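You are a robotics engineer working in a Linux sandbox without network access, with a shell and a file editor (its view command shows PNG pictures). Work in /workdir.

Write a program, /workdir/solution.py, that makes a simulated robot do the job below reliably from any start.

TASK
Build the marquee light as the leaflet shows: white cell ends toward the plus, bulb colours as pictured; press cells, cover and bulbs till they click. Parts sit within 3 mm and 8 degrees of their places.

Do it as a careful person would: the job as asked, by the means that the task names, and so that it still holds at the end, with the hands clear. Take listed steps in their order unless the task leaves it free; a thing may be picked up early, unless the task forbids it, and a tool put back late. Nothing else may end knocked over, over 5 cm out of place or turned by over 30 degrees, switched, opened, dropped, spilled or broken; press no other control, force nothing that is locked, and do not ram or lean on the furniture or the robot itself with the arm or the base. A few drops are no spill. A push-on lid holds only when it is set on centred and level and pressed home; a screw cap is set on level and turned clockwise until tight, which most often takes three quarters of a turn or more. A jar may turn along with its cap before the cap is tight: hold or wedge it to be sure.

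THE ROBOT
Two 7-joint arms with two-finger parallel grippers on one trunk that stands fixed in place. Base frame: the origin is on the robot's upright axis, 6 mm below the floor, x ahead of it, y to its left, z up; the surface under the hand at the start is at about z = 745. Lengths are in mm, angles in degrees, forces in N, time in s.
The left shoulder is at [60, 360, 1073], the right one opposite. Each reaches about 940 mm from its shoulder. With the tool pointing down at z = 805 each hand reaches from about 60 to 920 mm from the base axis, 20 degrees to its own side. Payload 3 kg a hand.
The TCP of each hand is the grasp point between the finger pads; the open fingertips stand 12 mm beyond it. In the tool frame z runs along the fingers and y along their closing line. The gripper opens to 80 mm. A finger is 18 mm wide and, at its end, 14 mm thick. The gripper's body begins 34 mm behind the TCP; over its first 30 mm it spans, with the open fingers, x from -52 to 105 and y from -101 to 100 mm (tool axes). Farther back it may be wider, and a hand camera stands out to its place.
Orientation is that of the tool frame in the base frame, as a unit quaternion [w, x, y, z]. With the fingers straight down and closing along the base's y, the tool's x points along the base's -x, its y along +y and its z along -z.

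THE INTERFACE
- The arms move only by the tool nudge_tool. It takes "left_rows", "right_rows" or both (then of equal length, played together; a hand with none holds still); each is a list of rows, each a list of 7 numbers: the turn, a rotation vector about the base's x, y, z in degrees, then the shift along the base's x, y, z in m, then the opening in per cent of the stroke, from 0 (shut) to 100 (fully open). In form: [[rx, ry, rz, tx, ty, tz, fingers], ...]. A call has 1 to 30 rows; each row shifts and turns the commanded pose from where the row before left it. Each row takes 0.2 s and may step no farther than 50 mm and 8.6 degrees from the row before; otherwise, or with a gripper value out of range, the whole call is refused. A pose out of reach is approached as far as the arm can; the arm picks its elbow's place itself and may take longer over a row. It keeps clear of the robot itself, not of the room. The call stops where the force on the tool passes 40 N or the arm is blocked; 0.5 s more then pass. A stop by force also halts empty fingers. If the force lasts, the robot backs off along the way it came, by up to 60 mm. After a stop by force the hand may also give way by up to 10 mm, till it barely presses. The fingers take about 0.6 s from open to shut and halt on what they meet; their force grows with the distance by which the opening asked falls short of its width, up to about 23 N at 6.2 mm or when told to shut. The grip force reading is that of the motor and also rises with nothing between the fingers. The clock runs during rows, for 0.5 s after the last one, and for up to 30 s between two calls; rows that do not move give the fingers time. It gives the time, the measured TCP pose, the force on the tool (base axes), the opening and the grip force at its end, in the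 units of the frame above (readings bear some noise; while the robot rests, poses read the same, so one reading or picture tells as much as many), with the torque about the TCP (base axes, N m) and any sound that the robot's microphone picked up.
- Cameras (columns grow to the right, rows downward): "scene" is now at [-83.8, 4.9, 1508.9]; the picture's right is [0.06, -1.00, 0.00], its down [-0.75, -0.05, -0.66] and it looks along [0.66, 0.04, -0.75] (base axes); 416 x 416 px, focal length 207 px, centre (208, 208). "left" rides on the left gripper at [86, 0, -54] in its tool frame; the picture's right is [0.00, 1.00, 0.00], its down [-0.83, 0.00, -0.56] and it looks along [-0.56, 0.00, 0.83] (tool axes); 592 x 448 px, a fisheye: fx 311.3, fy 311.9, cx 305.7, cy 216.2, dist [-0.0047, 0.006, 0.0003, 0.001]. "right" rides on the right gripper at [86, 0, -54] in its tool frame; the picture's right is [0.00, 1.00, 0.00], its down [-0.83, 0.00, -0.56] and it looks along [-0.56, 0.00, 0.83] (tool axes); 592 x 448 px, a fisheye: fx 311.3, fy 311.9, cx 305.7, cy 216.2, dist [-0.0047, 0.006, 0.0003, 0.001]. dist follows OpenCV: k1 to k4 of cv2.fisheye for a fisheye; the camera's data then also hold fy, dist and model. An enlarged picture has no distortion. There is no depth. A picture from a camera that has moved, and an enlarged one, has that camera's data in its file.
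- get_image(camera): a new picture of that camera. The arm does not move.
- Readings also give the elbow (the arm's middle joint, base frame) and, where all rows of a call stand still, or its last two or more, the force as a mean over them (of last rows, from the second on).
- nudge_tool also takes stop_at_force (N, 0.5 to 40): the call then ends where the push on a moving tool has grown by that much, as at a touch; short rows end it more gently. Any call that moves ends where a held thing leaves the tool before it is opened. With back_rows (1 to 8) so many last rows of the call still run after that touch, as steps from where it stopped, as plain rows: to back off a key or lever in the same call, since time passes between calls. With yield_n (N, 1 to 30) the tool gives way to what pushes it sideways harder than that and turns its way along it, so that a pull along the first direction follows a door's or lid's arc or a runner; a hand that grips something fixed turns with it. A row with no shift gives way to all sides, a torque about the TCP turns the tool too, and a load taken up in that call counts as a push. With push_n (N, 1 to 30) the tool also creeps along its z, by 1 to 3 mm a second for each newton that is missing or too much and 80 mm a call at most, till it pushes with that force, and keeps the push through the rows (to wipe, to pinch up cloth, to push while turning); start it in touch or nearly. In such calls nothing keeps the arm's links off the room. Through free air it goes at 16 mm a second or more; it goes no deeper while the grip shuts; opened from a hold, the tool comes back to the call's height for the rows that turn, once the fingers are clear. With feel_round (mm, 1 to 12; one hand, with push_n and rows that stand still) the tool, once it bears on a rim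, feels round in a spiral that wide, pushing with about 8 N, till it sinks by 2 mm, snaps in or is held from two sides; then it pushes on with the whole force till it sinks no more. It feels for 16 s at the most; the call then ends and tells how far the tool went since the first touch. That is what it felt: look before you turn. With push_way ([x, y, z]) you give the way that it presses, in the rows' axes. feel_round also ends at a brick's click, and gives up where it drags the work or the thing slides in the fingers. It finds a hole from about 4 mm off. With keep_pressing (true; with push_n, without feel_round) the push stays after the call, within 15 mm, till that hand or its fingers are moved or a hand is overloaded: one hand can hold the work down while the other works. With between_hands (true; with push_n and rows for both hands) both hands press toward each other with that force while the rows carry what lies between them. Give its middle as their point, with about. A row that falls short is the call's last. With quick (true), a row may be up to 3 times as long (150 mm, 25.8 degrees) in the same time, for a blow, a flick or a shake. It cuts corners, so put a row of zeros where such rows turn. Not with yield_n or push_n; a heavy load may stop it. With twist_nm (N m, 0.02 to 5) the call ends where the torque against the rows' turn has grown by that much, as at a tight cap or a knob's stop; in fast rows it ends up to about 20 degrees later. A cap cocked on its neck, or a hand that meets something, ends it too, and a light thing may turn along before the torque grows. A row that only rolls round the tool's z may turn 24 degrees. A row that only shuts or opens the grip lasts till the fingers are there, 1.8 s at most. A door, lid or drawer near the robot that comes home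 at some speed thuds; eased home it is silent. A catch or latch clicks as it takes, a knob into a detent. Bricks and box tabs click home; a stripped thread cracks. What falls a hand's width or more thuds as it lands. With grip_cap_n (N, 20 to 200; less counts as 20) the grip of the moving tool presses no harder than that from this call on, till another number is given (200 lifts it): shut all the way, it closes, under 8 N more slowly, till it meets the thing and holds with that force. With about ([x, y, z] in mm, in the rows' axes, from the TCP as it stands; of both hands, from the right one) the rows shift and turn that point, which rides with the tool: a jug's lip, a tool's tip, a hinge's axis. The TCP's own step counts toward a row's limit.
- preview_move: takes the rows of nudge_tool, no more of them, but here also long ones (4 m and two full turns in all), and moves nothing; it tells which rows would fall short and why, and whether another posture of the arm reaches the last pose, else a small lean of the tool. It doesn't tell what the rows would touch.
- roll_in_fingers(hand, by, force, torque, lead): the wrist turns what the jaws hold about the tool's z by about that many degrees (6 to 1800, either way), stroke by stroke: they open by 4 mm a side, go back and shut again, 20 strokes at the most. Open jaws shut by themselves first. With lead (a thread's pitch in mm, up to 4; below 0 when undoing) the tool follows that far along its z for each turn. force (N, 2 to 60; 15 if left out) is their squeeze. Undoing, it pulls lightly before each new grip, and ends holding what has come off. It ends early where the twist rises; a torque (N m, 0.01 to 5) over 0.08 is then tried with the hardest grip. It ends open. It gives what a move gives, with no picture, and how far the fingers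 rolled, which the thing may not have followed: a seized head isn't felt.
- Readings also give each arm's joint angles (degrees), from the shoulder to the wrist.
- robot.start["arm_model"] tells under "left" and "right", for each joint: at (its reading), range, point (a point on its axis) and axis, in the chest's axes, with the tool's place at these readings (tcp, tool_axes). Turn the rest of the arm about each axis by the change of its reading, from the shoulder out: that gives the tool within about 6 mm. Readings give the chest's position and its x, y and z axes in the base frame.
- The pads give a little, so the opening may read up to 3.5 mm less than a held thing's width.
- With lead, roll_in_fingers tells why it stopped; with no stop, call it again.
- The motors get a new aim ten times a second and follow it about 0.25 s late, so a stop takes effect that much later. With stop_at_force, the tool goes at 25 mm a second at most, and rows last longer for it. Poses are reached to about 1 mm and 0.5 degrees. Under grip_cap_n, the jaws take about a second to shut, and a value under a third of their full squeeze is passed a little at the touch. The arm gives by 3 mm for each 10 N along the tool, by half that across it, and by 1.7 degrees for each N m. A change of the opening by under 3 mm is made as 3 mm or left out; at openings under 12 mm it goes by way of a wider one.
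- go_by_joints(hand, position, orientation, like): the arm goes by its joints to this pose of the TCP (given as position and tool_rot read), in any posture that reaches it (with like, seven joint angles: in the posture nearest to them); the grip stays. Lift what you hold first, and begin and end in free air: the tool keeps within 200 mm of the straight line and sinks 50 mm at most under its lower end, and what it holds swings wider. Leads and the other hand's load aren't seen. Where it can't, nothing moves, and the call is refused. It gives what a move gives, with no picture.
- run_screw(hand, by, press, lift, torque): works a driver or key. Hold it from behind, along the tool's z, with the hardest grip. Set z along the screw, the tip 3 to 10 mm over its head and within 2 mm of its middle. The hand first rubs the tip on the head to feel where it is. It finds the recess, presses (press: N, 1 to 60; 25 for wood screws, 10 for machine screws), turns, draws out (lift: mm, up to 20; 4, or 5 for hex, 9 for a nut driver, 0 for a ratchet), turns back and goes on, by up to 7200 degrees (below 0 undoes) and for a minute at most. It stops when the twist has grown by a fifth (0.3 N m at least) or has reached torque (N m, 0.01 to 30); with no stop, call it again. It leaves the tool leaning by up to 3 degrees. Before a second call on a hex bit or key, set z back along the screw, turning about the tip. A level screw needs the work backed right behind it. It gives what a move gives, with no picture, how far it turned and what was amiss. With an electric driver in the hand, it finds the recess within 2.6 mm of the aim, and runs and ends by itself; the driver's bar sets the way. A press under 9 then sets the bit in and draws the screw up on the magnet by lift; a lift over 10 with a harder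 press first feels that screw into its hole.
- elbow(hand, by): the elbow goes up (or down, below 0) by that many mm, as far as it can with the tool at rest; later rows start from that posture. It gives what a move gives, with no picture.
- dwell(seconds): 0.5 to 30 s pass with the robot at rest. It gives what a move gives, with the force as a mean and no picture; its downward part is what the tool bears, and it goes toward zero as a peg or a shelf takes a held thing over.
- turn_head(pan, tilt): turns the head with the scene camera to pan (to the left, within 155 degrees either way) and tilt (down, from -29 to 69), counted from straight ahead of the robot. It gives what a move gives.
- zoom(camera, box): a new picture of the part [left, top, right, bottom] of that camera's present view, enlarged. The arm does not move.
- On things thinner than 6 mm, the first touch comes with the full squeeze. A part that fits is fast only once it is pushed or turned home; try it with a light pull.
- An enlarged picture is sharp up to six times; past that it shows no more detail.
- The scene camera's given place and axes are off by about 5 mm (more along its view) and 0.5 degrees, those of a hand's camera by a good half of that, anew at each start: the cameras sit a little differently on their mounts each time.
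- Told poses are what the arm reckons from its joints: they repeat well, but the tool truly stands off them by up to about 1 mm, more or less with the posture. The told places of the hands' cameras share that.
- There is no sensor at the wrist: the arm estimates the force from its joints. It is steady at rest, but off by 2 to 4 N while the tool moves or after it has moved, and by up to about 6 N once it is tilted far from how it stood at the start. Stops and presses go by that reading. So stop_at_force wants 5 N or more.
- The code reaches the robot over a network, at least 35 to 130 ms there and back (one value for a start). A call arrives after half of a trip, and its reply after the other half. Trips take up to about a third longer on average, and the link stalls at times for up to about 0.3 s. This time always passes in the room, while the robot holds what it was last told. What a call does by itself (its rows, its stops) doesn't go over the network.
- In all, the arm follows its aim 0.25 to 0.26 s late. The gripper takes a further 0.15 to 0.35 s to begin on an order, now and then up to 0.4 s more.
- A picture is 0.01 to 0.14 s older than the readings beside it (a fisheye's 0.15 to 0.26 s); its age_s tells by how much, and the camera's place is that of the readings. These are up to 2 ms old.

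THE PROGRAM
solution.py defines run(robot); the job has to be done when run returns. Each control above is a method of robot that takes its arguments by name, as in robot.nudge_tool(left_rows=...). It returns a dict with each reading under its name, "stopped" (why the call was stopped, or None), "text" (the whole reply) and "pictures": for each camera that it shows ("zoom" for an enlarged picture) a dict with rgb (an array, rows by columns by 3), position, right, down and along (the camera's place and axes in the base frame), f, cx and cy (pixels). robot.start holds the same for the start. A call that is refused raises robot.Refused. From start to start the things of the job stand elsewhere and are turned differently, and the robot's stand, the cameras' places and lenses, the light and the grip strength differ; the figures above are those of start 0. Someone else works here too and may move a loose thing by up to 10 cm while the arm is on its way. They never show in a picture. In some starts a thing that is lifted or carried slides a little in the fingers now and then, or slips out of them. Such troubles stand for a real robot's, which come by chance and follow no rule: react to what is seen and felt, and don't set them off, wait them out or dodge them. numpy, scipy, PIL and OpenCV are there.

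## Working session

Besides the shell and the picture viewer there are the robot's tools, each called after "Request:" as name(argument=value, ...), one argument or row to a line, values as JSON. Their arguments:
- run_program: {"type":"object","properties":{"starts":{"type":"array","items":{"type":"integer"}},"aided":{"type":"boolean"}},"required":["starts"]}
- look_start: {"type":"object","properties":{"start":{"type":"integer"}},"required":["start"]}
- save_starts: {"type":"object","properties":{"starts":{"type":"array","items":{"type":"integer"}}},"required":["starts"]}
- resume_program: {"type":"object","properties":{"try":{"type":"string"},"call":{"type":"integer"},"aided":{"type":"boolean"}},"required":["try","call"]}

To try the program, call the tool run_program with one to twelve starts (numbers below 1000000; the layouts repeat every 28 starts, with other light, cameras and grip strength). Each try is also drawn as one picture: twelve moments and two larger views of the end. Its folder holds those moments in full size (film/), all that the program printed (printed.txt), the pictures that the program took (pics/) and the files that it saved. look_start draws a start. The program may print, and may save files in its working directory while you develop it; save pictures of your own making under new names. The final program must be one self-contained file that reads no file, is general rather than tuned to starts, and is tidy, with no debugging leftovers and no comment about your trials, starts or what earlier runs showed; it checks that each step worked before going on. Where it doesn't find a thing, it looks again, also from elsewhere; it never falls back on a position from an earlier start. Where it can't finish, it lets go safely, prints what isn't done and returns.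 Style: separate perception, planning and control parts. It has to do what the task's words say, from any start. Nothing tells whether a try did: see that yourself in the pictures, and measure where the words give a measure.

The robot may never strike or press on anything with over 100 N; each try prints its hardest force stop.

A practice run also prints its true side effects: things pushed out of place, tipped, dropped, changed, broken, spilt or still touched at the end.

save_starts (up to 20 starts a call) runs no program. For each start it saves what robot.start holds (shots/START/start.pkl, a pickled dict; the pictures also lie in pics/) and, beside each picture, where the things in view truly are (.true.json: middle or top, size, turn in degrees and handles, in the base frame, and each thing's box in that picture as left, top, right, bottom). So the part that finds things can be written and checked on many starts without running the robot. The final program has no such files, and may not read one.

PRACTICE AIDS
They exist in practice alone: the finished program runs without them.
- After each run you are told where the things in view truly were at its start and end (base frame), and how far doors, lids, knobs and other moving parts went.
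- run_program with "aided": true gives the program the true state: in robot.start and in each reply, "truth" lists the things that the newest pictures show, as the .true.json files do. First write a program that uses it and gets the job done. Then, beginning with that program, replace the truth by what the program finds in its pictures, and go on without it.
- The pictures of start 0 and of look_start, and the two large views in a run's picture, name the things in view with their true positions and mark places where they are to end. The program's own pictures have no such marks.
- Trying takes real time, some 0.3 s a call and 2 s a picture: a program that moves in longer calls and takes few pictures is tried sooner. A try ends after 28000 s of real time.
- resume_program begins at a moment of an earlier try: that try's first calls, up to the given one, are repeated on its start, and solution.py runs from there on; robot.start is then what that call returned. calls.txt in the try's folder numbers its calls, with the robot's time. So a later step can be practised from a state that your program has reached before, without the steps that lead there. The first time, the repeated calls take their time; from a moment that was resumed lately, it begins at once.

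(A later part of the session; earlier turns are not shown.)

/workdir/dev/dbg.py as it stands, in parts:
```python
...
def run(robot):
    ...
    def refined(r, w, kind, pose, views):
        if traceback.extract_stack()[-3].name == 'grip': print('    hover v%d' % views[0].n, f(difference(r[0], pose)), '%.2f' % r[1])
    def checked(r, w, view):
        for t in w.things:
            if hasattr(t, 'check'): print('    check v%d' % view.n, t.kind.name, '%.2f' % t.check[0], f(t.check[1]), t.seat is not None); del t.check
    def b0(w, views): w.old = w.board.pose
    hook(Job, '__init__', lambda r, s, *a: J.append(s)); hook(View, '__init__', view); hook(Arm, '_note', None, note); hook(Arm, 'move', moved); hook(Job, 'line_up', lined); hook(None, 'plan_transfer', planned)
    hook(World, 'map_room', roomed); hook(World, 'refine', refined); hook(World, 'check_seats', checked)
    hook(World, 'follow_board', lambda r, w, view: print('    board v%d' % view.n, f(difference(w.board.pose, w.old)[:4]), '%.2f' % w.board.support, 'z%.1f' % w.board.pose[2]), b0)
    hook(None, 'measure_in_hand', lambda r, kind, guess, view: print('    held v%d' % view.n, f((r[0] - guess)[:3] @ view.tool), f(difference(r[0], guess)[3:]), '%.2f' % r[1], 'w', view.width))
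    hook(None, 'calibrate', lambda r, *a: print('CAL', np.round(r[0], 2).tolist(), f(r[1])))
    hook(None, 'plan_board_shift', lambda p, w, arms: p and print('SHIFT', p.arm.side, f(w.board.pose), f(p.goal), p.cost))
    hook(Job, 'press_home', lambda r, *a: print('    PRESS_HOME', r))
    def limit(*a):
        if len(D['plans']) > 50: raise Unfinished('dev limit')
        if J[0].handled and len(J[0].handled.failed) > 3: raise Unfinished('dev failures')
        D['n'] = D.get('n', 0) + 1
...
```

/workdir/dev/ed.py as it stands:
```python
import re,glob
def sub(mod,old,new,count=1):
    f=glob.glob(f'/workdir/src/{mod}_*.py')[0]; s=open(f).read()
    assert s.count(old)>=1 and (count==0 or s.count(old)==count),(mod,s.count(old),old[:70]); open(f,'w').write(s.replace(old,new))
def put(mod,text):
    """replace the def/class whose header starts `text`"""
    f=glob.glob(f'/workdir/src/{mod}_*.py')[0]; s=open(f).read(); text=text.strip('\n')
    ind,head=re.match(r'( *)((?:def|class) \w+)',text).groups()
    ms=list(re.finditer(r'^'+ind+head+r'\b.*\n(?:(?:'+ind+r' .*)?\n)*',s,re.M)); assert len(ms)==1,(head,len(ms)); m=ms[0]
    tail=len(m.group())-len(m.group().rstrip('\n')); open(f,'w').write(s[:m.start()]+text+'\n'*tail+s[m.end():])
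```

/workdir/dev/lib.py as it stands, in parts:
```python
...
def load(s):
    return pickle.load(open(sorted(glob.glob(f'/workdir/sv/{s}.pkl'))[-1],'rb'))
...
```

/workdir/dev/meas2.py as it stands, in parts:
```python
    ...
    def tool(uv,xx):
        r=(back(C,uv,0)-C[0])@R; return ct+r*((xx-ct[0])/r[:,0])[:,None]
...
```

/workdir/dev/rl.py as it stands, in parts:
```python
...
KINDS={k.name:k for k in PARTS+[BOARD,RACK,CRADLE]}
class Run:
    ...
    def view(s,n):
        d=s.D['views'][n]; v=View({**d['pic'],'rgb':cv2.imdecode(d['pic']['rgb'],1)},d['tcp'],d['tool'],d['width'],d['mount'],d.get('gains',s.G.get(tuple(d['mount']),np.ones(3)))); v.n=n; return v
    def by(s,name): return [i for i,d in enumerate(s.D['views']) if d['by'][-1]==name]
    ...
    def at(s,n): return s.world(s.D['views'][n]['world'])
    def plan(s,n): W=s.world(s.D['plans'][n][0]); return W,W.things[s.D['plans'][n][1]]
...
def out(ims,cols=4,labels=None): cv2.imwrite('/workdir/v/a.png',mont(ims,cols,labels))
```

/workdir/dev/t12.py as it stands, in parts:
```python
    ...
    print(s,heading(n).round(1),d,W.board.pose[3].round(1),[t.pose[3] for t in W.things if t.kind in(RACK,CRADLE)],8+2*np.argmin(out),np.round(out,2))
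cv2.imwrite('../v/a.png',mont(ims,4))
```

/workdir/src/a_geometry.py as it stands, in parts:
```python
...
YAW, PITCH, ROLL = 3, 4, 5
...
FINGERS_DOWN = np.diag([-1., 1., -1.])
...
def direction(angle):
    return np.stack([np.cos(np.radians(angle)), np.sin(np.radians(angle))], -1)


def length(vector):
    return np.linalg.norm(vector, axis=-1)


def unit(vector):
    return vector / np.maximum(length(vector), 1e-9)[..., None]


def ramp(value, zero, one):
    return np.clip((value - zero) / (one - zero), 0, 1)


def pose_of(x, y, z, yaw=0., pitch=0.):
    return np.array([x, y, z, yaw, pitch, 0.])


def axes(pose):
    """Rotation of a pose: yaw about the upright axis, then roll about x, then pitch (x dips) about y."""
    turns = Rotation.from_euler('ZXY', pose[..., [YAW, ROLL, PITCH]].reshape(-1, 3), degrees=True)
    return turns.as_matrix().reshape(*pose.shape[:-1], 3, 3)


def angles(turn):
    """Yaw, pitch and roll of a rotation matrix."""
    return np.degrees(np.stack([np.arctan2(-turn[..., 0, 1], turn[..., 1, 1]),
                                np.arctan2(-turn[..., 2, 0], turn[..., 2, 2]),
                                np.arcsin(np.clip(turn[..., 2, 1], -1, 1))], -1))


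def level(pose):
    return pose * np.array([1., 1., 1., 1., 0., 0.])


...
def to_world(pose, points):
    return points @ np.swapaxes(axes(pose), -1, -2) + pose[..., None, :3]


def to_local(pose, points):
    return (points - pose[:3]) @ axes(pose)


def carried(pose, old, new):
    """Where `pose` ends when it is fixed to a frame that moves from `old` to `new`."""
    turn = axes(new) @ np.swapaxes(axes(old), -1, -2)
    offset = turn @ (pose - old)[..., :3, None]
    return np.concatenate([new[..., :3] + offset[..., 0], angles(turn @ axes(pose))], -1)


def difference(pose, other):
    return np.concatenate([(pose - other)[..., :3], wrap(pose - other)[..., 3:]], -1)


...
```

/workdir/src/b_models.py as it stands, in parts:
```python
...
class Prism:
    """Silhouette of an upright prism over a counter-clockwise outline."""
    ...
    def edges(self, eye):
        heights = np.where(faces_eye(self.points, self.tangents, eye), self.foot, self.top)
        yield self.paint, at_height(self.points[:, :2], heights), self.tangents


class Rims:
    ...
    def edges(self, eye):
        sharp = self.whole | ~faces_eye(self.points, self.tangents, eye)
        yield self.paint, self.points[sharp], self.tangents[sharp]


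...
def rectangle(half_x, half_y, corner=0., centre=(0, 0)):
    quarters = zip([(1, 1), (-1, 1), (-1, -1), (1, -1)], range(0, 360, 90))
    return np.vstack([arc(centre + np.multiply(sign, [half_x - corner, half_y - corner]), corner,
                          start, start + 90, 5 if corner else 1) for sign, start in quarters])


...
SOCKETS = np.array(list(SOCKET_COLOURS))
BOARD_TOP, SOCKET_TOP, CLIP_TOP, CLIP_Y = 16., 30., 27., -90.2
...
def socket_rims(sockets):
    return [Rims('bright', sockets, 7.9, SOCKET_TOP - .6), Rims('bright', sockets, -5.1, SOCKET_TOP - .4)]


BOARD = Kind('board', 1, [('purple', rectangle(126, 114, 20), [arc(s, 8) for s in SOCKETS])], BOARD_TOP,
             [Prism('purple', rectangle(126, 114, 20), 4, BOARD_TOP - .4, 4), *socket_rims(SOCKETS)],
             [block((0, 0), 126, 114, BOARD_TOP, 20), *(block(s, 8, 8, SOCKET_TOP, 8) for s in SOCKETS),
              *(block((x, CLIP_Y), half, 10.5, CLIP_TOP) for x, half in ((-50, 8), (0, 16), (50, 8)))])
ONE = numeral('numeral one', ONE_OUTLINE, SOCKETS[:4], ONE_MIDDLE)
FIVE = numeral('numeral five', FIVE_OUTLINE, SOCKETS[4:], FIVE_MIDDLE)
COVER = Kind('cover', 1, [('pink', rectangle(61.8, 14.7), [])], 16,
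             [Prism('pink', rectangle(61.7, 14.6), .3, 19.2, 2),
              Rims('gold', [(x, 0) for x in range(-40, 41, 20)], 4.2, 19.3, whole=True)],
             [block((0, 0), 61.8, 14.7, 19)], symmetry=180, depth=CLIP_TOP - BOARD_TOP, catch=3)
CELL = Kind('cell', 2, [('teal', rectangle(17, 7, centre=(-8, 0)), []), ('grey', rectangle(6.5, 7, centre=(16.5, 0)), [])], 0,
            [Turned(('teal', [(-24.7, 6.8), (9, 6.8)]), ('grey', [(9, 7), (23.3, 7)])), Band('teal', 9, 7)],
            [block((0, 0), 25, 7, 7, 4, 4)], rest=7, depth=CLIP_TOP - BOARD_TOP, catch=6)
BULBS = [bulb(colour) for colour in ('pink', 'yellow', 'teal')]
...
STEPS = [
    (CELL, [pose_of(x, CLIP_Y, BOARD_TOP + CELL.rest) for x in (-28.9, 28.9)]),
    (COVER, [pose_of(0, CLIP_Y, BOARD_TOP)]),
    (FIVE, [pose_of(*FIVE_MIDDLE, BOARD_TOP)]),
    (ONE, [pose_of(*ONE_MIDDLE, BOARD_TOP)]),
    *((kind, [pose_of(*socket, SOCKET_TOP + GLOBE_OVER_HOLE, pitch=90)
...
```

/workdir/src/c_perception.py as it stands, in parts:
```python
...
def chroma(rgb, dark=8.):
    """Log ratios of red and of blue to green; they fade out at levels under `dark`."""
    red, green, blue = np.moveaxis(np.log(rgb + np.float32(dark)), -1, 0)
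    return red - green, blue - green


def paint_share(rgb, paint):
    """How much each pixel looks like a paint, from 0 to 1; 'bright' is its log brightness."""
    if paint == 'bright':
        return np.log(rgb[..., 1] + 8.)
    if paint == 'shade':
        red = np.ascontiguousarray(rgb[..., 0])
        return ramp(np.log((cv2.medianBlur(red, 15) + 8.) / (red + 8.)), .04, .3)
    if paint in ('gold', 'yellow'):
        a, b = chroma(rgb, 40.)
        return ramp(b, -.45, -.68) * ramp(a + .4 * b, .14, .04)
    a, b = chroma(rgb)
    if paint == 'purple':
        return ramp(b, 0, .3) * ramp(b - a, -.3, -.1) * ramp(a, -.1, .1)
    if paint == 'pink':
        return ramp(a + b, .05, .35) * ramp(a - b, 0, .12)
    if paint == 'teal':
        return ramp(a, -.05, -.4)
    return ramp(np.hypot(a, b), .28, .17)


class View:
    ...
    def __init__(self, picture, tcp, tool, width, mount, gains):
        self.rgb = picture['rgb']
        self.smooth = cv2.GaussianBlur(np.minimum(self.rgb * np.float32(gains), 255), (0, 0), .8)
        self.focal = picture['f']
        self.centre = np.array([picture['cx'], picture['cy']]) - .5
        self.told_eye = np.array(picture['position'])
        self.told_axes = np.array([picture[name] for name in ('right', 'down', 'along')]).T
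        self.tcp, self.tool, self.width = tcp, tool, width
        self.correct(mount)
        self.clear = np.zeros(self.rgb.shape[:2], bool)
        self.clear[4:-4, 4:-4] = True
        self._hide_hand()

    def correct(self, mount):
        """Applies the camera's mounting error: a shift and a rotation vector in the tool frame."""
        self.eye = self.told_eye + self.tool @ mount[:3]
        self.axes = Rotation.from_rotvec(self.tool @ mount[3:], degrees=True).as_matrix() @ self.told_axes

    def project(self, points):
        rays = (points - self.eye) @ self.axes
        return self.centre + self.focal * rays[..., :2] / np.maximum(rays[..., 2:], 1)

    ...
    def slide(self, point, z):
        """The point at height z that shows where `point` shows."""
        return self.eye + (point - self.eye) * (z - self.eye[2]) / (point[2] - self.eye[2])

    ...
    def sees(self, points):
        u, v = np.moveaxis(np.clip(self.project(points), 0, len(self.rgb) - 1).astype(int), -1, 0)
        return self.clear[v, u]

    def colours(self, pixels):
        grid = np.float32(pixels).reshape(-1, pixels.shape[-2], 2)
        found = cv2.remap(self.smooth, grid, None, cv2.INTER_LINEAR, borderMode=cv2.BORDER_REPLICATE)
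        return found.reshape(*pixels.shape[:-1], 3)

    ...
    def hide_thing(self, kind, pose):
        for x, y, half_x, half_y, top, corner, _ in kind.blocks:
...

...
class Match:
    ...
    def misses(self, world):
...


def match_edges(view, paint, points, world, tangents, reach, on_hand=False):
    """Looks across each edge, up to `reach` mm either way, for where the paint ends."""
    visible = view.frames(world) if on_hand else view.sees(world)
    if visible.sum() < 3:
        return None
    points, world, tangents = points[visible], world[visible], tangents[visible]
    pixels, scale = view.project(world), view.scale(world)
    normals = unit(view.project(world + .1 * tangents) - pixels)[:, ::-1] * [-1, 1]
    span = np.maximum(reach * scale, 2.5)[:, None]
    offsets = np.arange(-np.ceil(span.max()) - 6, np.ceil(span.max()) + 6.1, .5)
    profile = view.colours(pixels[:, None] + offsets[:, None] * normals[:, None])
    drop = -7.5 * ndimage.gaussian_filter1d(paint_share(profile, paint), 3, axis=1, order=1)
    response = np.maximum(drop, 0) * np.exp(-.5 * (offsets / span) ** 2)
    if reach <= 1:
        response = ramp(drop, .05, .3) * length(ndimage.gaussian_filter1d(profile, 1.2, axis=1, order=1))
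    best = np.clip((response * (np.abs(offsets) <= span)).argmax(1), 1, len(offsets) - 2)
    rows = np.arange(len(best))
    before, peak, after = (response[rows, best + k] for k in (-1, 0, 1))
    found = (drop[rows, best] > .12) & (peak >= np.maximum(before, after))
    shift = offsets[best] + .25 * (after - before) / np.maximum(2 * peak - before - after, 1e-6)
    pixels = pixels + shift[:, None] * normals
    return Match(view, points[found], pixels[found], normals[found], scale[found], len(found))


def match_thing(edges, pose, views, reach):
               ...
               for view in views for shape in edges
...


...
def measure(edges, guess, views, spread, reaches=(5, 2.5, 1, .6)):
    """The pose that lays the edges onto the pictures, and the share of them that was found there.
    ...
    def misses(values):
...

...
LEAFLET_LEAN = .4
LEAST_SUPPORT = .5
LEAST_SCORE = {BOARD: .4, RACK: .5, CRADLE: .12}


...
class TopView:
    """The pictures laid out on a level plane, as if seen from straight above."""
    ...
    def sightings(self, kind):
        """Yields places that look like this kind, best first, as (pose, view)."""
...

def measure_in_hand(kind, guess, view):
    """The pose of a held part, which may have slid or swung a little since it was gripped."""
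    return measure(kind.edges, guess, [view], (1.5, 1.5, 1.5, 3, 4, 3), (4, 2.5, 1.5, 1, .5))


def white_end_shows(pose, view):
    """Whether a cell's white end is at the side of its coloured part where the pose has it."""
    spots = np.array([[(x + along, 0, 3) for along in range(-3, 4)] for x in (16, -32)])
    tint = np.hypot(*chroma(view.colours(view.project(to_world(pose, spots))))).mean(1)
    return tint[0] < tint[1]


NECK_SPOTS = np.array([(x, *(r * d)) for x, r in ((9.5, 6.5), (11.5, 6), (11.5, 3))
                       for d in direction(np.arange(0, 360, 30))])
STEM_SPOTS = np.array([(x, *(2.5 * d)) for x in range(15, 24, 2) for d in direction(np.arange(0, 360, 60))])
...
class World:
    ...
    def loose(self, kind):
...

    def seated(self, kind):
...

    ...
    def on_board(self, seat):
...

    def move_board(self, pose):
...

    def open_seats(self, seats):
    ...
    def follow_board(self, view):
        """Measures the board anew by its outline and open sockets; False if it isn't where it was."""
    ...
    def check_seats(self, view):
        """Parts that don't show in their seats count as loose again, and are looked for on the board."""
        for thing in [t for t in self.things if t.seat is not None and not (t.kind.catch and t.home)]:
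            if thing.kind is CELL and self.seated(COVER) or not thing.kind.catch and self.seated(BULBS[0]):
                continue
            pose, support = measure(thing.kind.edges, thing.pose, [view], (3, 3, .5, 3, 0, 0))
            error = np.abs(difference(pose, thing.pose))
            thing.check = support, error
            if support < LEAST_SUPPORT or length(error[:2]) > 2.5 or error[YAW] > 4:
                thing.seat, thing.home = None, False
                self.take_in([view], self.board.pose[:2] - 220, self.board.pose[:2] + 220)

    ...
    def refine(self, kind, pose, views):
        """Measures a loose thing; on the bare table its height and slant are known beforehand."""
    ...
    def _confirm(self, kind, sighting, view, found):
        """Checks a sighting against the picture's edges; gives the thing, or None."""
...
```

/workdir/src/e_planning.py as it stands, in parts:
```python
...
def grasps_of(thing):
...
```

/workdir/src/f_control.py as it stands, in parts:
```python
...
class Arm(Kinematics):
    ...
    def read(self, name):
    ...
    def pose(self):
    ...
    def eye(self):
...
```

View /workdir/v/a.png

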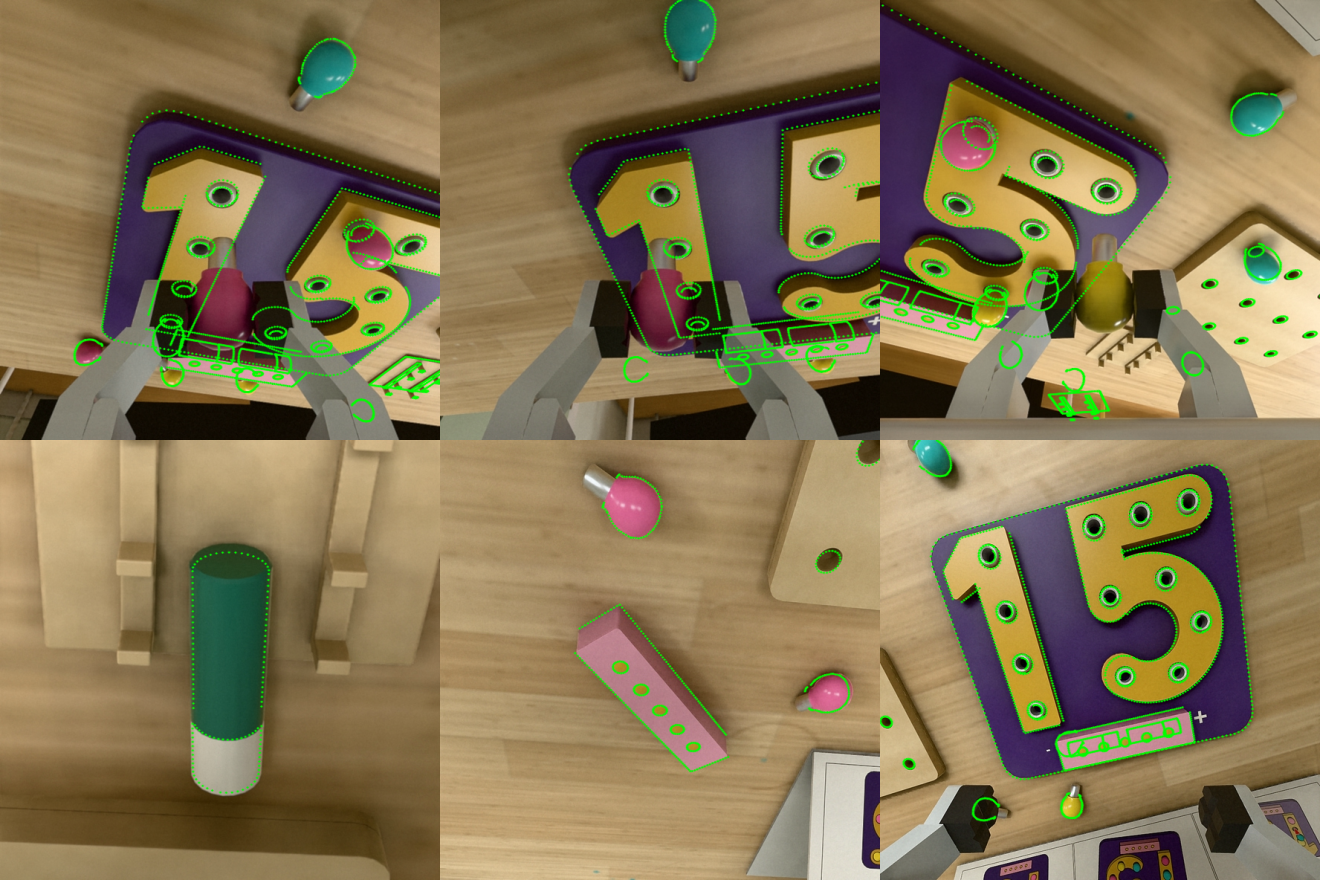

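```bash
cd /workdir/dev && cat > t20.py <<'EOF'
from rl import *
R=Run(41); v=R.view(33); W=R.at(33); t=W.loose(COVER)[0]; top=TopView([v],t.pose[:2]-165,t.pose[:2]+165,W.table+11)
for p,_ in top.sightings(COVER): print(p,top.score,W._confirm(COVER,p,v,[]))
c=v.colours(v.project(to_world(t.pose,np.array([[10,9,19.],[-30,-9,19]])))); print(c,chroma(c),paint_share(c,'pink'))
res=[]
for s in (29,32,40,54):
    R=Run(s)
    for n in R.by('line_up')[::2]:
        v=R.view(n); W=R.at(n); pose,sup=measure(socket_rims(SOCKETS),W.board.pose,[v],(2,2,.3,.5,0,0),(1.5,1,.6))
        for foot in (4,6,8,10,12):
            P=Prism('purple',rectangle(126,114,20),foot,15.6,4); _,pts,tg=next(P.edges(to_local(pose,v.eye))); near=pts[:,2]<15; w=to_world(pose,pts)
            slope=-(np.cross(tg,[0,0,1])*(pts-to_local(pose,v.eye))).sum(1)/(to_local(pose,v.eye)[2]-pts[:,2]); k=near&(slope>.3)
            m=match_edges(v,'purple',pts[k],w[k],tg[k]@axes(pose).T,3) if k.sum()>5 else None
            if m and len(m.points)>5: res.append((foot,np.median(m.misses(to_world(pose,m.points)))))
res=np.array(res)
for f in np.unique(res[:,0]): print(f,np.percentile(res[res[:,0]==f,1],[20,50,80]))
R=Run(32); im=R.view(48).rgb[130:260,150:450,::-1]; R=Run(43); im2=R.view(18).rgb[:330,:,::-1]
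cv2.imwrite('../v/a.png',np.vstack([cv2.resize(im,(900,390),interpolation=cv2.INTER_CUBIC)]))
EOF
python3 t20.py
```

```text
[ 894.64 -132.97  759.09   52.      0.      0.  ] 0.43099096417427063 None
[[186.66 126.38 131.85]
 [185.89 126.66 133.06]] (array([0.37, 0.36], dtype=float32), array([0.04, 0.05], dtype=float32)) [1. 1.]
4.0 [-2.37 -0.86  0.2 ]
6.0 [-2.39 -0.26  0.87]
8.0 [-1.76  0.39  1.57]
10.0 [-1.07  1.05  2.27]
12.0 [-0.43  1.52  2.61]
```

```bash
cd /workdir/dev && python3 -c "
from rl import *
R=Run(41); v=R.view(33); W=R.at(33); t=W.loose(COVER)[0]; print(t.pose,R.D['views'][33]['by'],R.D['views'][32]['by'],len(R.at(34).loose(COVER))); top=TopView([v],t.pose[:2]-165,t.pose[:2]+165,W.table+11)
a=cv2.imread('../v/a.png'); b=np.hstack([top.rgb[...,::-1],cv2.cvtColor(np.uint8(255*paint_share(top.rgb,'pink')*top.unexplained),8)]); b=cv2.resize(b,(700,350))
cv2.imwrite('../v/a.png',np.hstack([cv2.resize(a,(807,350)),b]))
"
```

```text
[ 906.64 -134.47  747.84   48.35    0.     -0.  ] ['advance', 'look_at'] ['inspect_board', 'look_at'] 0
```

View /workdir/v/a.png

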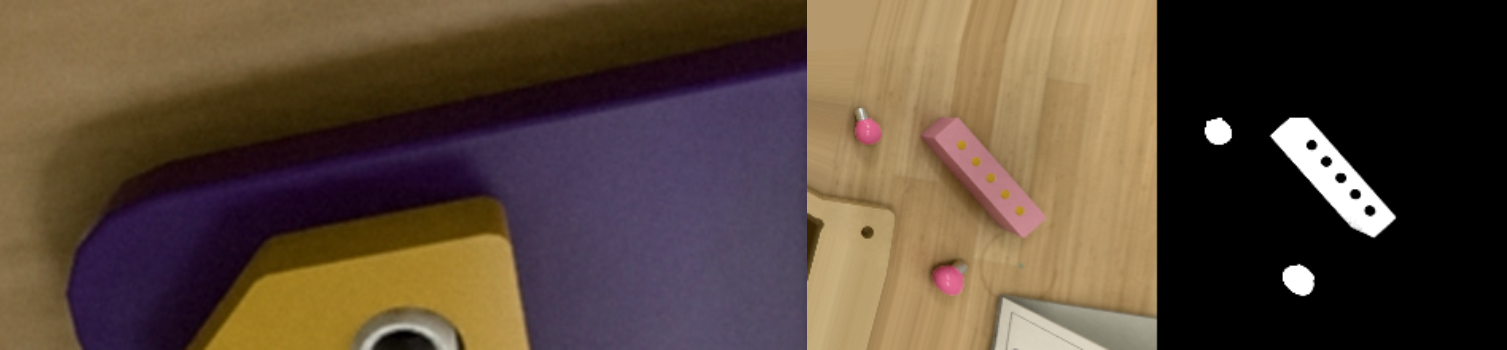

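```bash
cd /workdir/dev && cat > t20.py <<'EOF'
from rl import *
res=[]
for s in (29,32,40,54,30,35):
    R=Run(s)
    for n in R.by('line_up'):
        v=R.view(n); W=R.at(n); S=[x[:2] for k,X in STEPS if k in BULBS for x in W.open_seats(X)]
        if len(S)<5: continue
        pose,sup=measure(socket_rims(S),W.board.pose,[v],(2,2,.3,.5,0,0),(1.5,1,.6))
        if sup<.6: continue
        P=Prism('purple',rectangle(126,114,20),6,15.6,4); _,pts,tg=next(P.edges(to_local(pose,v.eye))); w=to_world(pose,pts); e=to_local(pose,v.eye)
        slope=-(np.cross(tg,[0,0,1])*(pts-e)).sum(1)/(e[2]-pts[:,2])
        for i,d in enumerate([(1,0),(0,1),(-1,0),(0,-1)]):
            k=(tg[:,:2]@d>.999)&v.sees(w)&(length(pts-e)<240)
            m=match_edges(v,'purple',pts[k],w[k],tg[k]@axes(pose).T,5) if k.sum()>8 else None
            if m and len(m.points)>8: sl=np.median(slope[k]); res.append((i,sl,np.median(m.misses(to_world(pose,m.points)))*np.hypot(1,sl),s))
res=np.array(res); im=np.full((400,800,3),255,np.uint8)
for g in range(-5,6): cv2.line(im,(0,200-g*40),(800,200-g*40),(220,220,220) if g else 0); cv2.line(im,(400+g*150,0),(400+g*150,400),(220,220,220) if g else 0)
for i,sl,m,s in res: cv2.circle(im,(int(400+300*sl),int(200-40*m)),3,[(255,0,0),(0,160,0),(0,0,255),(0,0,0)][int(i)],-1)
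cv2.imwrite('../v/a.png',im)
EOF
python3 t20.py
```

```text
(no output)
```

View /workdir/v/a.png

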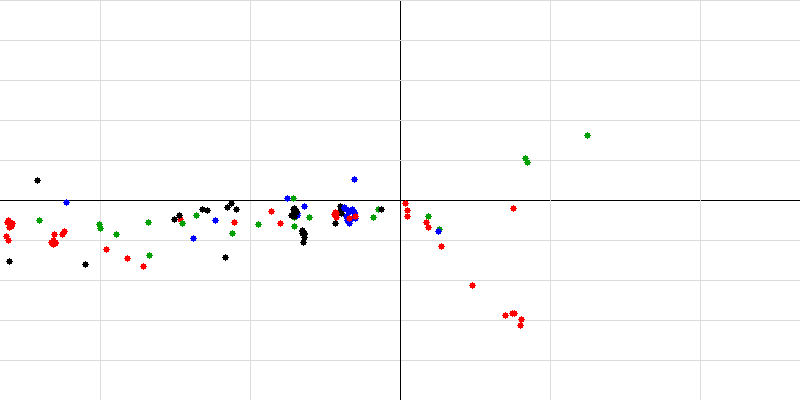

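```bash
cd /workdir/dev && cat > mkbench.py <<'EOF'
from rl import *
import os,re
items=[]
for d in sorted(sum((glob.glob(f'../runs/{p}*') for p in sys.argv[1:]),[])):
    name=os.path.basename(d); R=Run(name); log=open(d+'/log.txt').read()
    for blk in re.split(r'^PLAN ',log,flags=re.M)[1:]:
        m=re.match(r'(\d+) \S+ ([a-z ]+) \[(.*?)\] (\w+) .*?\[(.*?)\] -> \[(.*?)\] (.*)',blk)
        if not m: continue
        W,th=R.plan(int(m[1])); style=np.array(m[5].split(),float); G=[g for g in grasps_of(th) if np.abs(np.array(g.style,float)-style).max()<.1]
        h=re.search(r'hover v(\d+) \[(.*?)\] (\S+)',blk)
        if h and (float(h[3])>.2): items.append(('hover',name,int(h[1]),th.kind.name,th.pose))
        h=re.search(r'board v(\d+)',blk)
        if h and R.D['views'][int(h[1])]['by'][-1]=='line_up' and G: items.append(('board',name,int(h[1]),th.kind.name,carried(G[0].part,G[0].tool,np.zeros(6)),np.array(m[7].strip('[]').split(),float)))
        h=re.search(r'held v(\d+)',blk)
        if h and G: items.append(('held',name,int(h[1]),th.kind.name,carried(G[0].part,G[0].tool,np.zeros(6)),style[3],blk.count('    tool')))
    for n in [i for i,v in enumerate(R.D['views']) if v['by'][0]=='inspect_board'][::3]: items.append(('inspect',name,n,'board',None))
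pickle.dump(items,open('bench.pk','wb')); print(len(items))
EOF
python3 mkbench.py 018; cat > bench.py <<'EOF'
from rl import *
from collections import defaultdict
items=pickle.load(open('bench.pk','rb')); R=None; S=defaultdict(list); rng=np.random.default_rng(0); cats=sys.argv[1].split(',')
for cat,name,n,kn,pose,*rest in items:
    if cat not in cats: continue
    if R is None or not R.dir.endswith(name): R=Run(name)
    v=R.view(n); W=R.at(n); kind=KINDS[kn]; hand=np.array([*v.tcp,*angles(v.tool@FINGERS_DOWN)]); d=direction(rng.uniform(0,360)); tag=f'{name[9:]}:{n}'
    if cat=='hover':
        p,s=W.refine(kind,pose,[v]); p2,_=W.refine(kind,p+pose_of(*3*d,0,5*(kind.size<40)),[v]); _,s3=W.refine(kind,p+pose_of(*18*d,0),[v]); e=difference(p,pose)
        S[cat,kn].append((tag,s,length(e[:2]),length((p2-p)[:2]),s3))
    if cat=='held':
        g=carried(pose,np.zeros(6),hand); p,s=measure_in_hand(kind,g,v); p2,_=measure_in_hand(kind,g+pose_of(*v.tool@[0,0,3*np.sign(d[0])]),v); _,s3=measure_in_hand(kind,g+pose_of(*v.tool@[0,0,12]),v)
        tip=np.array([[24.*(kind in BULBS),0,0]]); e=(to_world(p,tip)-to_world(g,tip))[0]@axes(level(hand))
        S[cat,kn+str(int(rest[0]))*(kind in BULBS)].append((tag,s,length(e[:2]),length((p2-p)[:3]),s3))
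    if cat in('board','inspect'):
        seat=pose_of(*rest[0],30) if rest else np.zeros(6); b0=W.board.pose; t0=W.table; out_=[]
        if rest: v.hide_thing(kind,carried(pose,np.zeros(6),hand))
        for off in (0,3,20):
            W.table=t0; W.move_board(b0+pose_of(*off*d,0)); W.follow_board(v); out_.append((W.on_board(seat),W.board.support))
        W.move_board(b0); S[cat,''].append((tag,out_[0][1],length((out_[0][0]-W.on_board(seat))[:2]),length((out_[1][0]-out_[0][0])[:2]),out_[2][1]))
for k,r in sorted(S.items()):
    A=np.array([x[1:] for x in r]); print('%-21s n%-3d sup %.2f %.2f %-7s dev %.1f %.1f %-7s conv %.1f %.1f false %.2f'%(' '.join(k),len(A),np.median(A[:,0]),A[:,0].min(),r[A[:,0].argmin()][0],np.median(A[:,1]),A[:,1].max(),r[A[:,1].argmax()][0],np.median(A[:,2]),A[:,2].max(),A[:,3].max()))
EOF
cat > b.sh <<'EOF'
cd /workdir/dev; export OMP_NUM_THREADS=1 OPENBLAS_NUM_THREADS=1; python3 bench.py hover,inspect > /tmp/b1 & python3 bench.py held,board > /tmp/b2; wait; cat /tmp/b1 /tmp/b2
EOF
time sh b.sh
```

```text
352
hover cell            n25  sup 0.92 0.72 54:25   dev 0.8 4.7 43:18   conv 0.0 3.3 false 0.33
hover cover           n6   sup 0.96 0.85 29:30   dev 0.9 1.6 35:34   conv 0.1 0.3 false 0.80
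hover numeral five    n8   sup 0.83 0.71 29:37   dev 0.7 1.6 35:39   conv 0.0 0.1 false 0.09
hover numeral one     n7   sup 0.94 0.80 30:49   dev 0.7 1.2 29:42   conv 0.0 0.5 false 0.39
hover pink bulb       n39  sup 1.00 0.82 54:56   dev 0.7 2.5 54:71   conv 0.0 0.2 false 0.14
hover teal bulb       n11  sup 1.00 1.00 29:94   dev 1.3 2.8 54:167  conv 0.0 0.0 false 0.06
hover yellow bulb     n29  sup 1.00 0.24 35:96   dev 0.9 2.7 35:108  conv 0.0 1.3 false 0.12
inspect               n48  sup 0.89 0.81 35:97   dev 0.6 4.1 54:69   conv 0.0 0.0 false 0.36
board                 n92  sup 0.80 0.32 54:98   dev 0.7 6.1 54:59   conv 0.0 4.9 false 0.38
held cell             n17  sup 0.92 0.29 43:31   dev 0.6 1.6 54:27   conv 1.0 5.5 false 0.30
held cover            n6   sup 0.91 0.80 30:32   dev 0.8 1.4 35:36   conv 0.0 0.1 false 0.25
held numeral five     n6   sup 0.81 0.78 32:37   dev 1.3 2.1 35:43   conv 0.0 0.0 false 0.13
held numeral one      n7   sup 0.93 0.63 29:44   dev 0.6 1.7 54:49   conv 0.1 2.6 false 0.18
held pink bulb0       n7   sup 1.00 0.94 29:64   dev 0.7 1.2 32:69   conv 0.6 0.8 false 0.30
held pink bulb180     n19  sup 0.95 0.51 32:104  dev 0.5 0.9 30:93   conv 0.7 3.6 false 0.25
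held teal bulb0       n1   sup 0.92 0.92 54:174  dev 0.9 0.9 54:174  conv 0.9 0.9 false 0.00
held teal bulb180     n7   sup 1.00 0.88 54:152  dev 0.5 1.0 54:169  conv 0.6 1.0 false 0.02
held yellow bulb0     n2   sup 0.41 0.12 35:110  dev 1.1 1.3 35:85   conv 1.9 3.0 false 0.33
held yellow bulb180   n15  sup 0.92 0.72 29:86   dev 0.5 2.1 54:143  conv 0.7 3.3 false 0.23
real	0m10.205s
user	0m19.325s
sys	0m0.303s
```

```bash
cd /workdir/dev && cp -r ../src /tmp/src_018 && cat > f5.py <<'EOF'
from ed import *
put('c','''
def paint_share(rgb, paint):
    """How much each pixel looks like a paint, from 0 to 1; 'bright' is its log brightness."""
    if paint == 'bright':
        return np.log(rgb[..., 1] + 8.)
    if paint == 'shade':
        red = np.ascontiguousarray(rgb[..., 0])
        return ramp(np.log((cv2.medianBlur(red, 15) + 8.) / (red + 8.)), .04, .3)
    a, b = chroma(rgb)
    if paint in ('gold', 'yellow'):
        return ramp(b, -.6, -.9) * ramp(chroma(rgb, 40.)[1], -.35, -.6) * ramp(a, .55, .4)
    if paint == 'purple':
        return ramp(b, -.05, .25) * ramp(b - .5 * a, -.05, .1) * ramp(a, -.1, .1)
    if paint == 'pink':
        return ramp(a + b, .05, .35) * ramp(a - b, 0, .12)
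    if paint == 'teal':
        return ramp(a, -.05, -.4)
    return ramp(np.hypot(a, b), .28, .17)
''')
sub('c','''def match_edges(''','''def paint_ends(profiles, paint):
    """How sharply a paint gives way to another colour along each row of samples."""
    def slope(values):
        return 7.5 * ndimage.gaussian_filter1d(values, 3, axis=1, order=1)

    if paint == 'bright':
        return -slope(paint_share(profiles, paint))
    a, b = chroma(profiles, 20.)
    change = length(slope(np.dstack([2 * a, b, .3 * np.log(profiles.sum(2) + 60)])))
    return change * np.roll(paint_share(profiles, paint), 6, axis=1)


def match_edges(''')
sub('c','''    drop = -7.5 * ndimage.gaussian_filter1d(paint_share(profile, paint), 3, axis=1, order=1)
''','''    drop = paint_ends(profile, paint)
''')
EOF
python3 f5.py; sh b.sh
```

```text
hover cell            n25  sup 0.87 0.65 54:25   dev 0.7 4.7 43:18   conv 0.0 0.2 false 0.35
hover cover           n6   sup 0.96 0.85 29:30   dev 0.9 1.6 35:34   conv 0.1 0.3 false 0.80
hover numeral five    n8   sup 0.86 0.66 29:37   dev 0.7 1.6 35:39   conv 0.0 0.1 false 0.10
hover numeral one     n7   sup 0.95 0.78 30:49   dev 0.7 1.2 29:42   conv 0.0 0.5 false 0.44
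hover pink bulb       n39  sup 1.00 0.90 35:51   dev 0.7 2.5 54:71   conv 0.0 0.2 false 0.19
hover teal bulb       n11  sup 1.00 1.00 29:94   dev 1.3 2.8 54:167  conv 0.0 0.1 false 0.14
hover yellow bulb     n29  sup 1.00 0.42 35:73   dev 0.9 2.7 35:108  conv 0.0 0.1 false 0.20
inspect               n48  sup 0.88 0.78 54:175  dev 0.6 4.2 54:69   conv 0.0 0.0 false 0.35
board                 n92  sup 0.79 0.29 54:98   dev 0.7 2.9 35:91   conv 0.0 3.0 false 0.47
held cell             n17  sup 0.88 0.29 43:31   dev 0.7 1.6 54:27   conv 0.8 5.2 false 0.37
held cover            n6   sup 0.91 0.68 30:32   dev 0.8 1.4 35:36   conv 0.1 2.2 false 0.23
held numeral five     n6   sup 0.79 0.75 29:39   dev 1.3 2.1 35:43   conv 0.1 1.4 false 0.12
held numeral one      n7   sup 0.96 0.63 29:44   dev 0.6 1.8 54:49   conv 0.1 2.2 false 0.18
held pink bulb0       n7   sup 1.00 0.97 40:45   dev 0.7 1.1 32:69   conv 0.7 0.8 false 0.22
held pink bulb180     n19  sup 1.00 0.86 35:70   dev 0.5 1.1 32:104  conv 0.7 3.8 false 0.46
held teal bulb0       n1   sup 0.85 0.85 54:174  dev 1.0 1.0 54:174  conv 2.3 2.3 false 0.02
held teal bulb180     n7   sup 0.97 0.85 54:152  dev 0.5 1.0 54:169  conv 0.6 1.0 false 0.32
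held yellow bulb0     n2   sup 0.91 0.85 35:110  dev 2.5 3.9 35:110  conv 3.0 5.4 false 0.35
held yellow bulb180   n15  sup 0.90 0.72 54:104  dev 0.6 2.1 54:143  conv 0.7 3.2 false 0.23
```

```bash
cd /workdir/dev && cat > bv.py <<'EOF'
from rl import *
items=pickle.load(open('bench.pk','rb')); ims=[]
for tag in sys.argv[1:]:
    cat,name,n,kn,pose,*rest=[i for i in items if f'{i[1][9:]}:{i[2]}'==tag][-1]
    R=Run(name); v=R.view(n); W=R.at(n); kind=KINDS[kn]; hand=np.array([*v.tcp,*angles(v.tool@FINGERS_DOWN)])
    if cat=='hover': p,s=W.refine(kind,pose,[v])
    elif cat=='held': p,s=measure_in_hand(kind,carried(pose,np.zeros(6),hand),v)
    else:
        if rest: v.hide_thing(kind,carried(pose,np.zeros(6),hand))
        W.follow_board(v); p=W.board.pose; kind=BOARD
    U=v.project(to_world(p,np.vstack([q for e in kind.edges for _,q,_ in e.edges(to_local(p,v.eye))]))); U=U[(U>0).all(1)&(U<592).all(1)]; c=(U.min(0)+U.max(0))/2; k=400/(np.ptp(U,axis=0).max()*1.25)
    im=np.ascontiguousarray(v.rgb[...,::-1]); im[~v.clear]=im[~v.clear]//4*3+np.uint8([50,0,0]); im=cv2.warpAffine(im,np.array([[k,0,200-k*c[0]],[0,k,200-k*c[1]]]),(400,400))
    for u in U: cv2.circle(im,tuple(np.int32(200+k*(u-c)).tolist()),1,(0,255,0),-1)
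    for m in match_thing(kind.edges,p,[v],1):
        for u in m.pixels: cv2.circle(im,tuple(np.int32(200+k*(u-c)).tolist()),1,(0,0,255),-1)
    ims.append(im)
out(ims,4)
EOF
python3 bv.py 35:73 35:110 43:31 54:143 54:25 54:98 29:44 35:91
```

```text
(no output)
```

View /workdir/v/a.png

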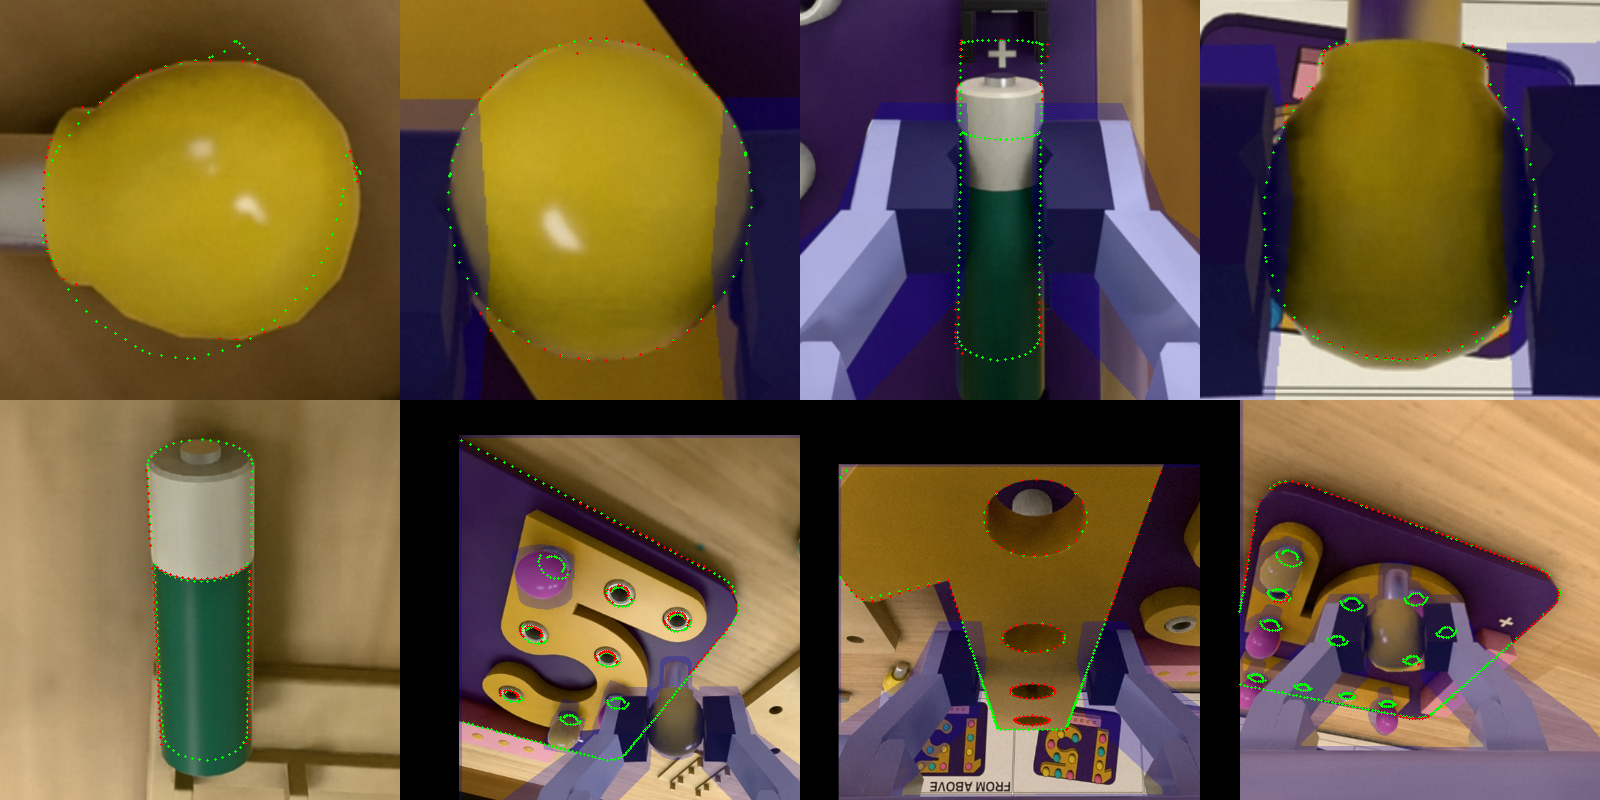

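```bash
cd /workdir/dev && cat > f6.py <<'EOF'
from ed import *
put('c','''
def measure_in_hand(kind, guess, view):
    """The pose of a held part, which may have slid or swung a little since it was gripped.

    A bulb's distance from the camera and its tilt toward it hardly show, so they are taken as most likely.
    """
    swing = 0 if kind in BULBS else 4
    pose, support = measure(kind.edges, guess, [view], (1.5, 1.5, 1.5, 3, swing, 3), (5, 4, 2.5, 1.5, 1, .5))
    if kind in BULBS:
        ray = unit(pose[:3] - view.eye)
        along, error = np.array([ray, (pose - guess)[:3]]) @ view.tool / USUAL_SLIP
        pose[:3] -= ray * (along @ error) / (along @ along)
    return pose, support
''')
sub('c','LEAST_SUPPORT = .5\n','LEAST_SUPPORT = .5\nUSUAL_SLIP = np.array([.6, .6, 1.2])      # along the tool\'s axes\n')
sub('c','''        return self.clear[v, u]
''','''        return self.clear[v, u] & (length(points - self.eye) < self.range)
''')
sub('c','''        self.correct(mount)
        self.clear''','''        self.correct(mount)
        self.range = np.inf
        self.clear''')
put('c','''
    def follow_board(self, *views):
        """Measures the board anew by its outline and open sockets; False if it isn't where it was."""
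        for view in views:
            view.range = 2.3 * (view.eye[2] - self.table - SOCKET_TOP)
            for thing in self.things:
                if thing.home and thing.kind in (COVER, *BULBS):
                    view.hide_thing(thing.kind, thing.pose)
        sockets = [seat[:2] for kind, seats in STEPS if kind in BULBS for seat in self.open_seats(seats)]
        numerals = [Prism('gold', thing.kind.outline + thing.seat[:2], BOARD_TOP, BOARD_TOP + 12, 4)
                    for thing in self.seated(ONE) + self.seated(FIVE)]
        pose = pose_of(*self.board.pose[:2], self.table, self.board.pose[YAW])
        pose, _ = measure(BOARD.edges[:1] + numerals, pose, views, (5, 5, .1, 2, 0, 0), (6, 3))
        edges = BOARD.edges[:1] + (socket_rims(sockets) if sockets else [])
        pose, support = measure(edges, pose, views, (2, 2, .6, 1, 0, 0), (2, 1.5, 1, .6))
        self.board.support = support
        if support > .4:
            self.move_board(pose)
            self.table += (pose[2] - self.table) / 4
        return support > .4
''')
sub('c','measure(thing.kind.edges, thing.pose, [view], (3, 3, .5, 3, 0, 0))','measure(thing.kind.edges[:1], thing.pose, [view], (3, 3, .5, 3, 0, 0))')
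s=open('dbg.py').read()
s=s.replace("lambda r, w, view: print('    board v%d' % view.n","lambda r, w, *views: print('    board v%d' % views[0].n").replace("def b0(w, views)","def b0(w, *views)")
open('dbg.py','w').write(s)
EOF
python3 f6.py; sh b.sh | grep -v hover; cat > t21.py <<'EOF'
from rl import *
for cat,name,n,kn,pose,*rest in pickle.load(open('bench.pk','rb')):
    if cat=='hover' and kn=='cell':
        R=Run(name); W=R.at(n); o=''
        for v in (R.view(n-1),R.view(n)):
            flat,s=measure(CELL.edges,pose_of(*v.slide(pose[:3],W.table+7),pose[3]),[v],(5,5,.3,10,0,0))
            free,s2=measure(CELL.edges,flat,[v],(5,5,4,10,6,0)); o+=' | %.2f %.2f z %4.1f p %4.1f'%(s,s2,free[2]-W.table-7,free[4])
        print(name[9:],n,o)
EOF
python3 t21.py
```

```text
inspect               n48  sup 0.93 0.80 54:164  dev 0.6 4.2 54:69   conv 0.0 0.0 false 0.42
board                 n92  sup 0.87 0.46 40:53   dev 0.7 2.9 35:91   conv 0.0 0.1 false 0.50
held cell             n17  sup 0.88 0.29 43:31   dev 0.7 1.7 54:27   conv 0.8 4.1 false 0.38
held cover            n6   sup 0.91 0.68 30:32   dev 0.8 1.4 35:36   conv 0.1 1.8 false 0.26
held numeral five     n6   sup 0.79 0.75 29:39   dev 1.3 2.1 35:43   conv 0.0 0.0 false 0.18
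held numeral one      n7   sup 0.96 0.63 29:44   dev 0.6 1.8 54:49   conv 0.1 2.2 false 0.14
held pink bulb0       n7   sup 1.00 0.97 40:45   dev 0.8 1.3 32:69   conv 0.5 0.6 false 0.24
held pink bulb180     n19  sup 1.00 0.85 35:70   dev 0.3 0.7 35:70   conv 0.6 1.1 false 0.43
held teal bulb0       n1   sup 0.84 0.84 54:174  dev 1.0 1.0 54:174  conv 0.7 0.7 false 0.00
held teal bulb180     n7   sup 0.97 0.88 54:152  dev 0.3 0.5 54:159  conv 0.6 0.6 false 0.29
held yellow bulb0     n2   sup 0.91 0.85 35:110  dev 2.3 3.3 35:110  conv 3.4 6.3 false 0.35
held yellow bulb180   n15  sup 0.90 0.72 54:104  dev 0.3 1.1 54:104  conv 0.6 1.1 false 0.21
29 20  | 0.98 0.98 z  2.5 p -1.1 | 0.95 1.00 z -1.2 p -1.9
29 25  | 0.95 0.94 z  3.1 p -0.0 | 0.84 0.89 z -0.7 p -2.3
30 18  | 0.99 0.99 z  1.2 p -0.4 | 0.67 0.67 z  2.0 p -0.7
30 23  | 0.93 0.94 z -1.4 p -3.4 | 0.88 0.87 z  0.0 p -0.9
30 25  | 0.97 0.95 z -1.0 p -1.9 | 0.75 0.75 z  0.7 p -0.4
32 18  | 0.93 0.92 z  3.1 p  0.1 | 0.75 0.75 z -1.5 p  1.2
32 23  | 0.97 0.98 z  3.3 p -0.3 | 0.76 0.83 z  1.6 p  0.2
32 25  | 0.84 0.92 z  2.9 p -1.3 | 0.88 0.88 z  1.2 p  0.7
35 20  | 0.99 0.98 z  2.2 p -0.9 | 0.74 0.75 z  0.9 p -0.9
35 25  | 0.95 0.97 z  4.1 p -1.4 | 0.91 0.90 z  1.8 p -0.6
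35 27  | 0.98 0.99 z  3.1 p -1.1 | 0.88 0.89 z  0.4 p  0.8
40 18  | 1.00 0.99 z  1.4 p -0.8 | 0.97 0.97 z  0.9 p  1.0
40 23  | 0.90 0.94 z  3.2 p -3.1 | 0.77 0.76 z  1.6 p -0.2
41 18  | 0.86 0.87 z -1.0 p -0.0 | 0.87 0.87 z  2.1 p -1.2
41 20  | 0.96 0.95 z  3.8 p -0.9 | 0.88 0.88 z  1.8 p  0.7
41 25  | 1.00 1.00 z  1.6 p -0.5 | 0.90 0.91 z  1.4 p  1.1
41 29  | 0.93 0.94 z  4.1 p -0.7 | 0.90 0.90 z  0.5 p -0.3
43 18  | 0.92 0.98 z  4.1 p -1.9 | 0.84 0.97 z  5.3 p -0.1
43 21  | 0.90 0.96 z  3.6 p -2.1 | 0.98 0.98 z  1.0 p -0.8
43 26  | 0.94 0.99 z  4.2 p -2.6 | 0.79 0.75 z  3.8 p -0.2
43 29  | 0.94 1.00 z  4.3 p -2.2 | 0.87 0.92 z  2.9 p  0.5
43 34  | 0.98 0.98 z  2.0 p -1.9 | 0.85 0.89 z  2.4 p  0.3
54 18  | 0.96 0.96 z  0.8 p -2.0 | 0.68 0.80 z  2.2 p -0.3
54 20  | 0.99 1.00 z  3.0 p -0.4 | 0.91 0.91 z  2.3 p  0.8
54 25  | 0.90 0.93 z  4.1 p  4.0 | 0.65 0.74 z  3.1 p  5.4
```

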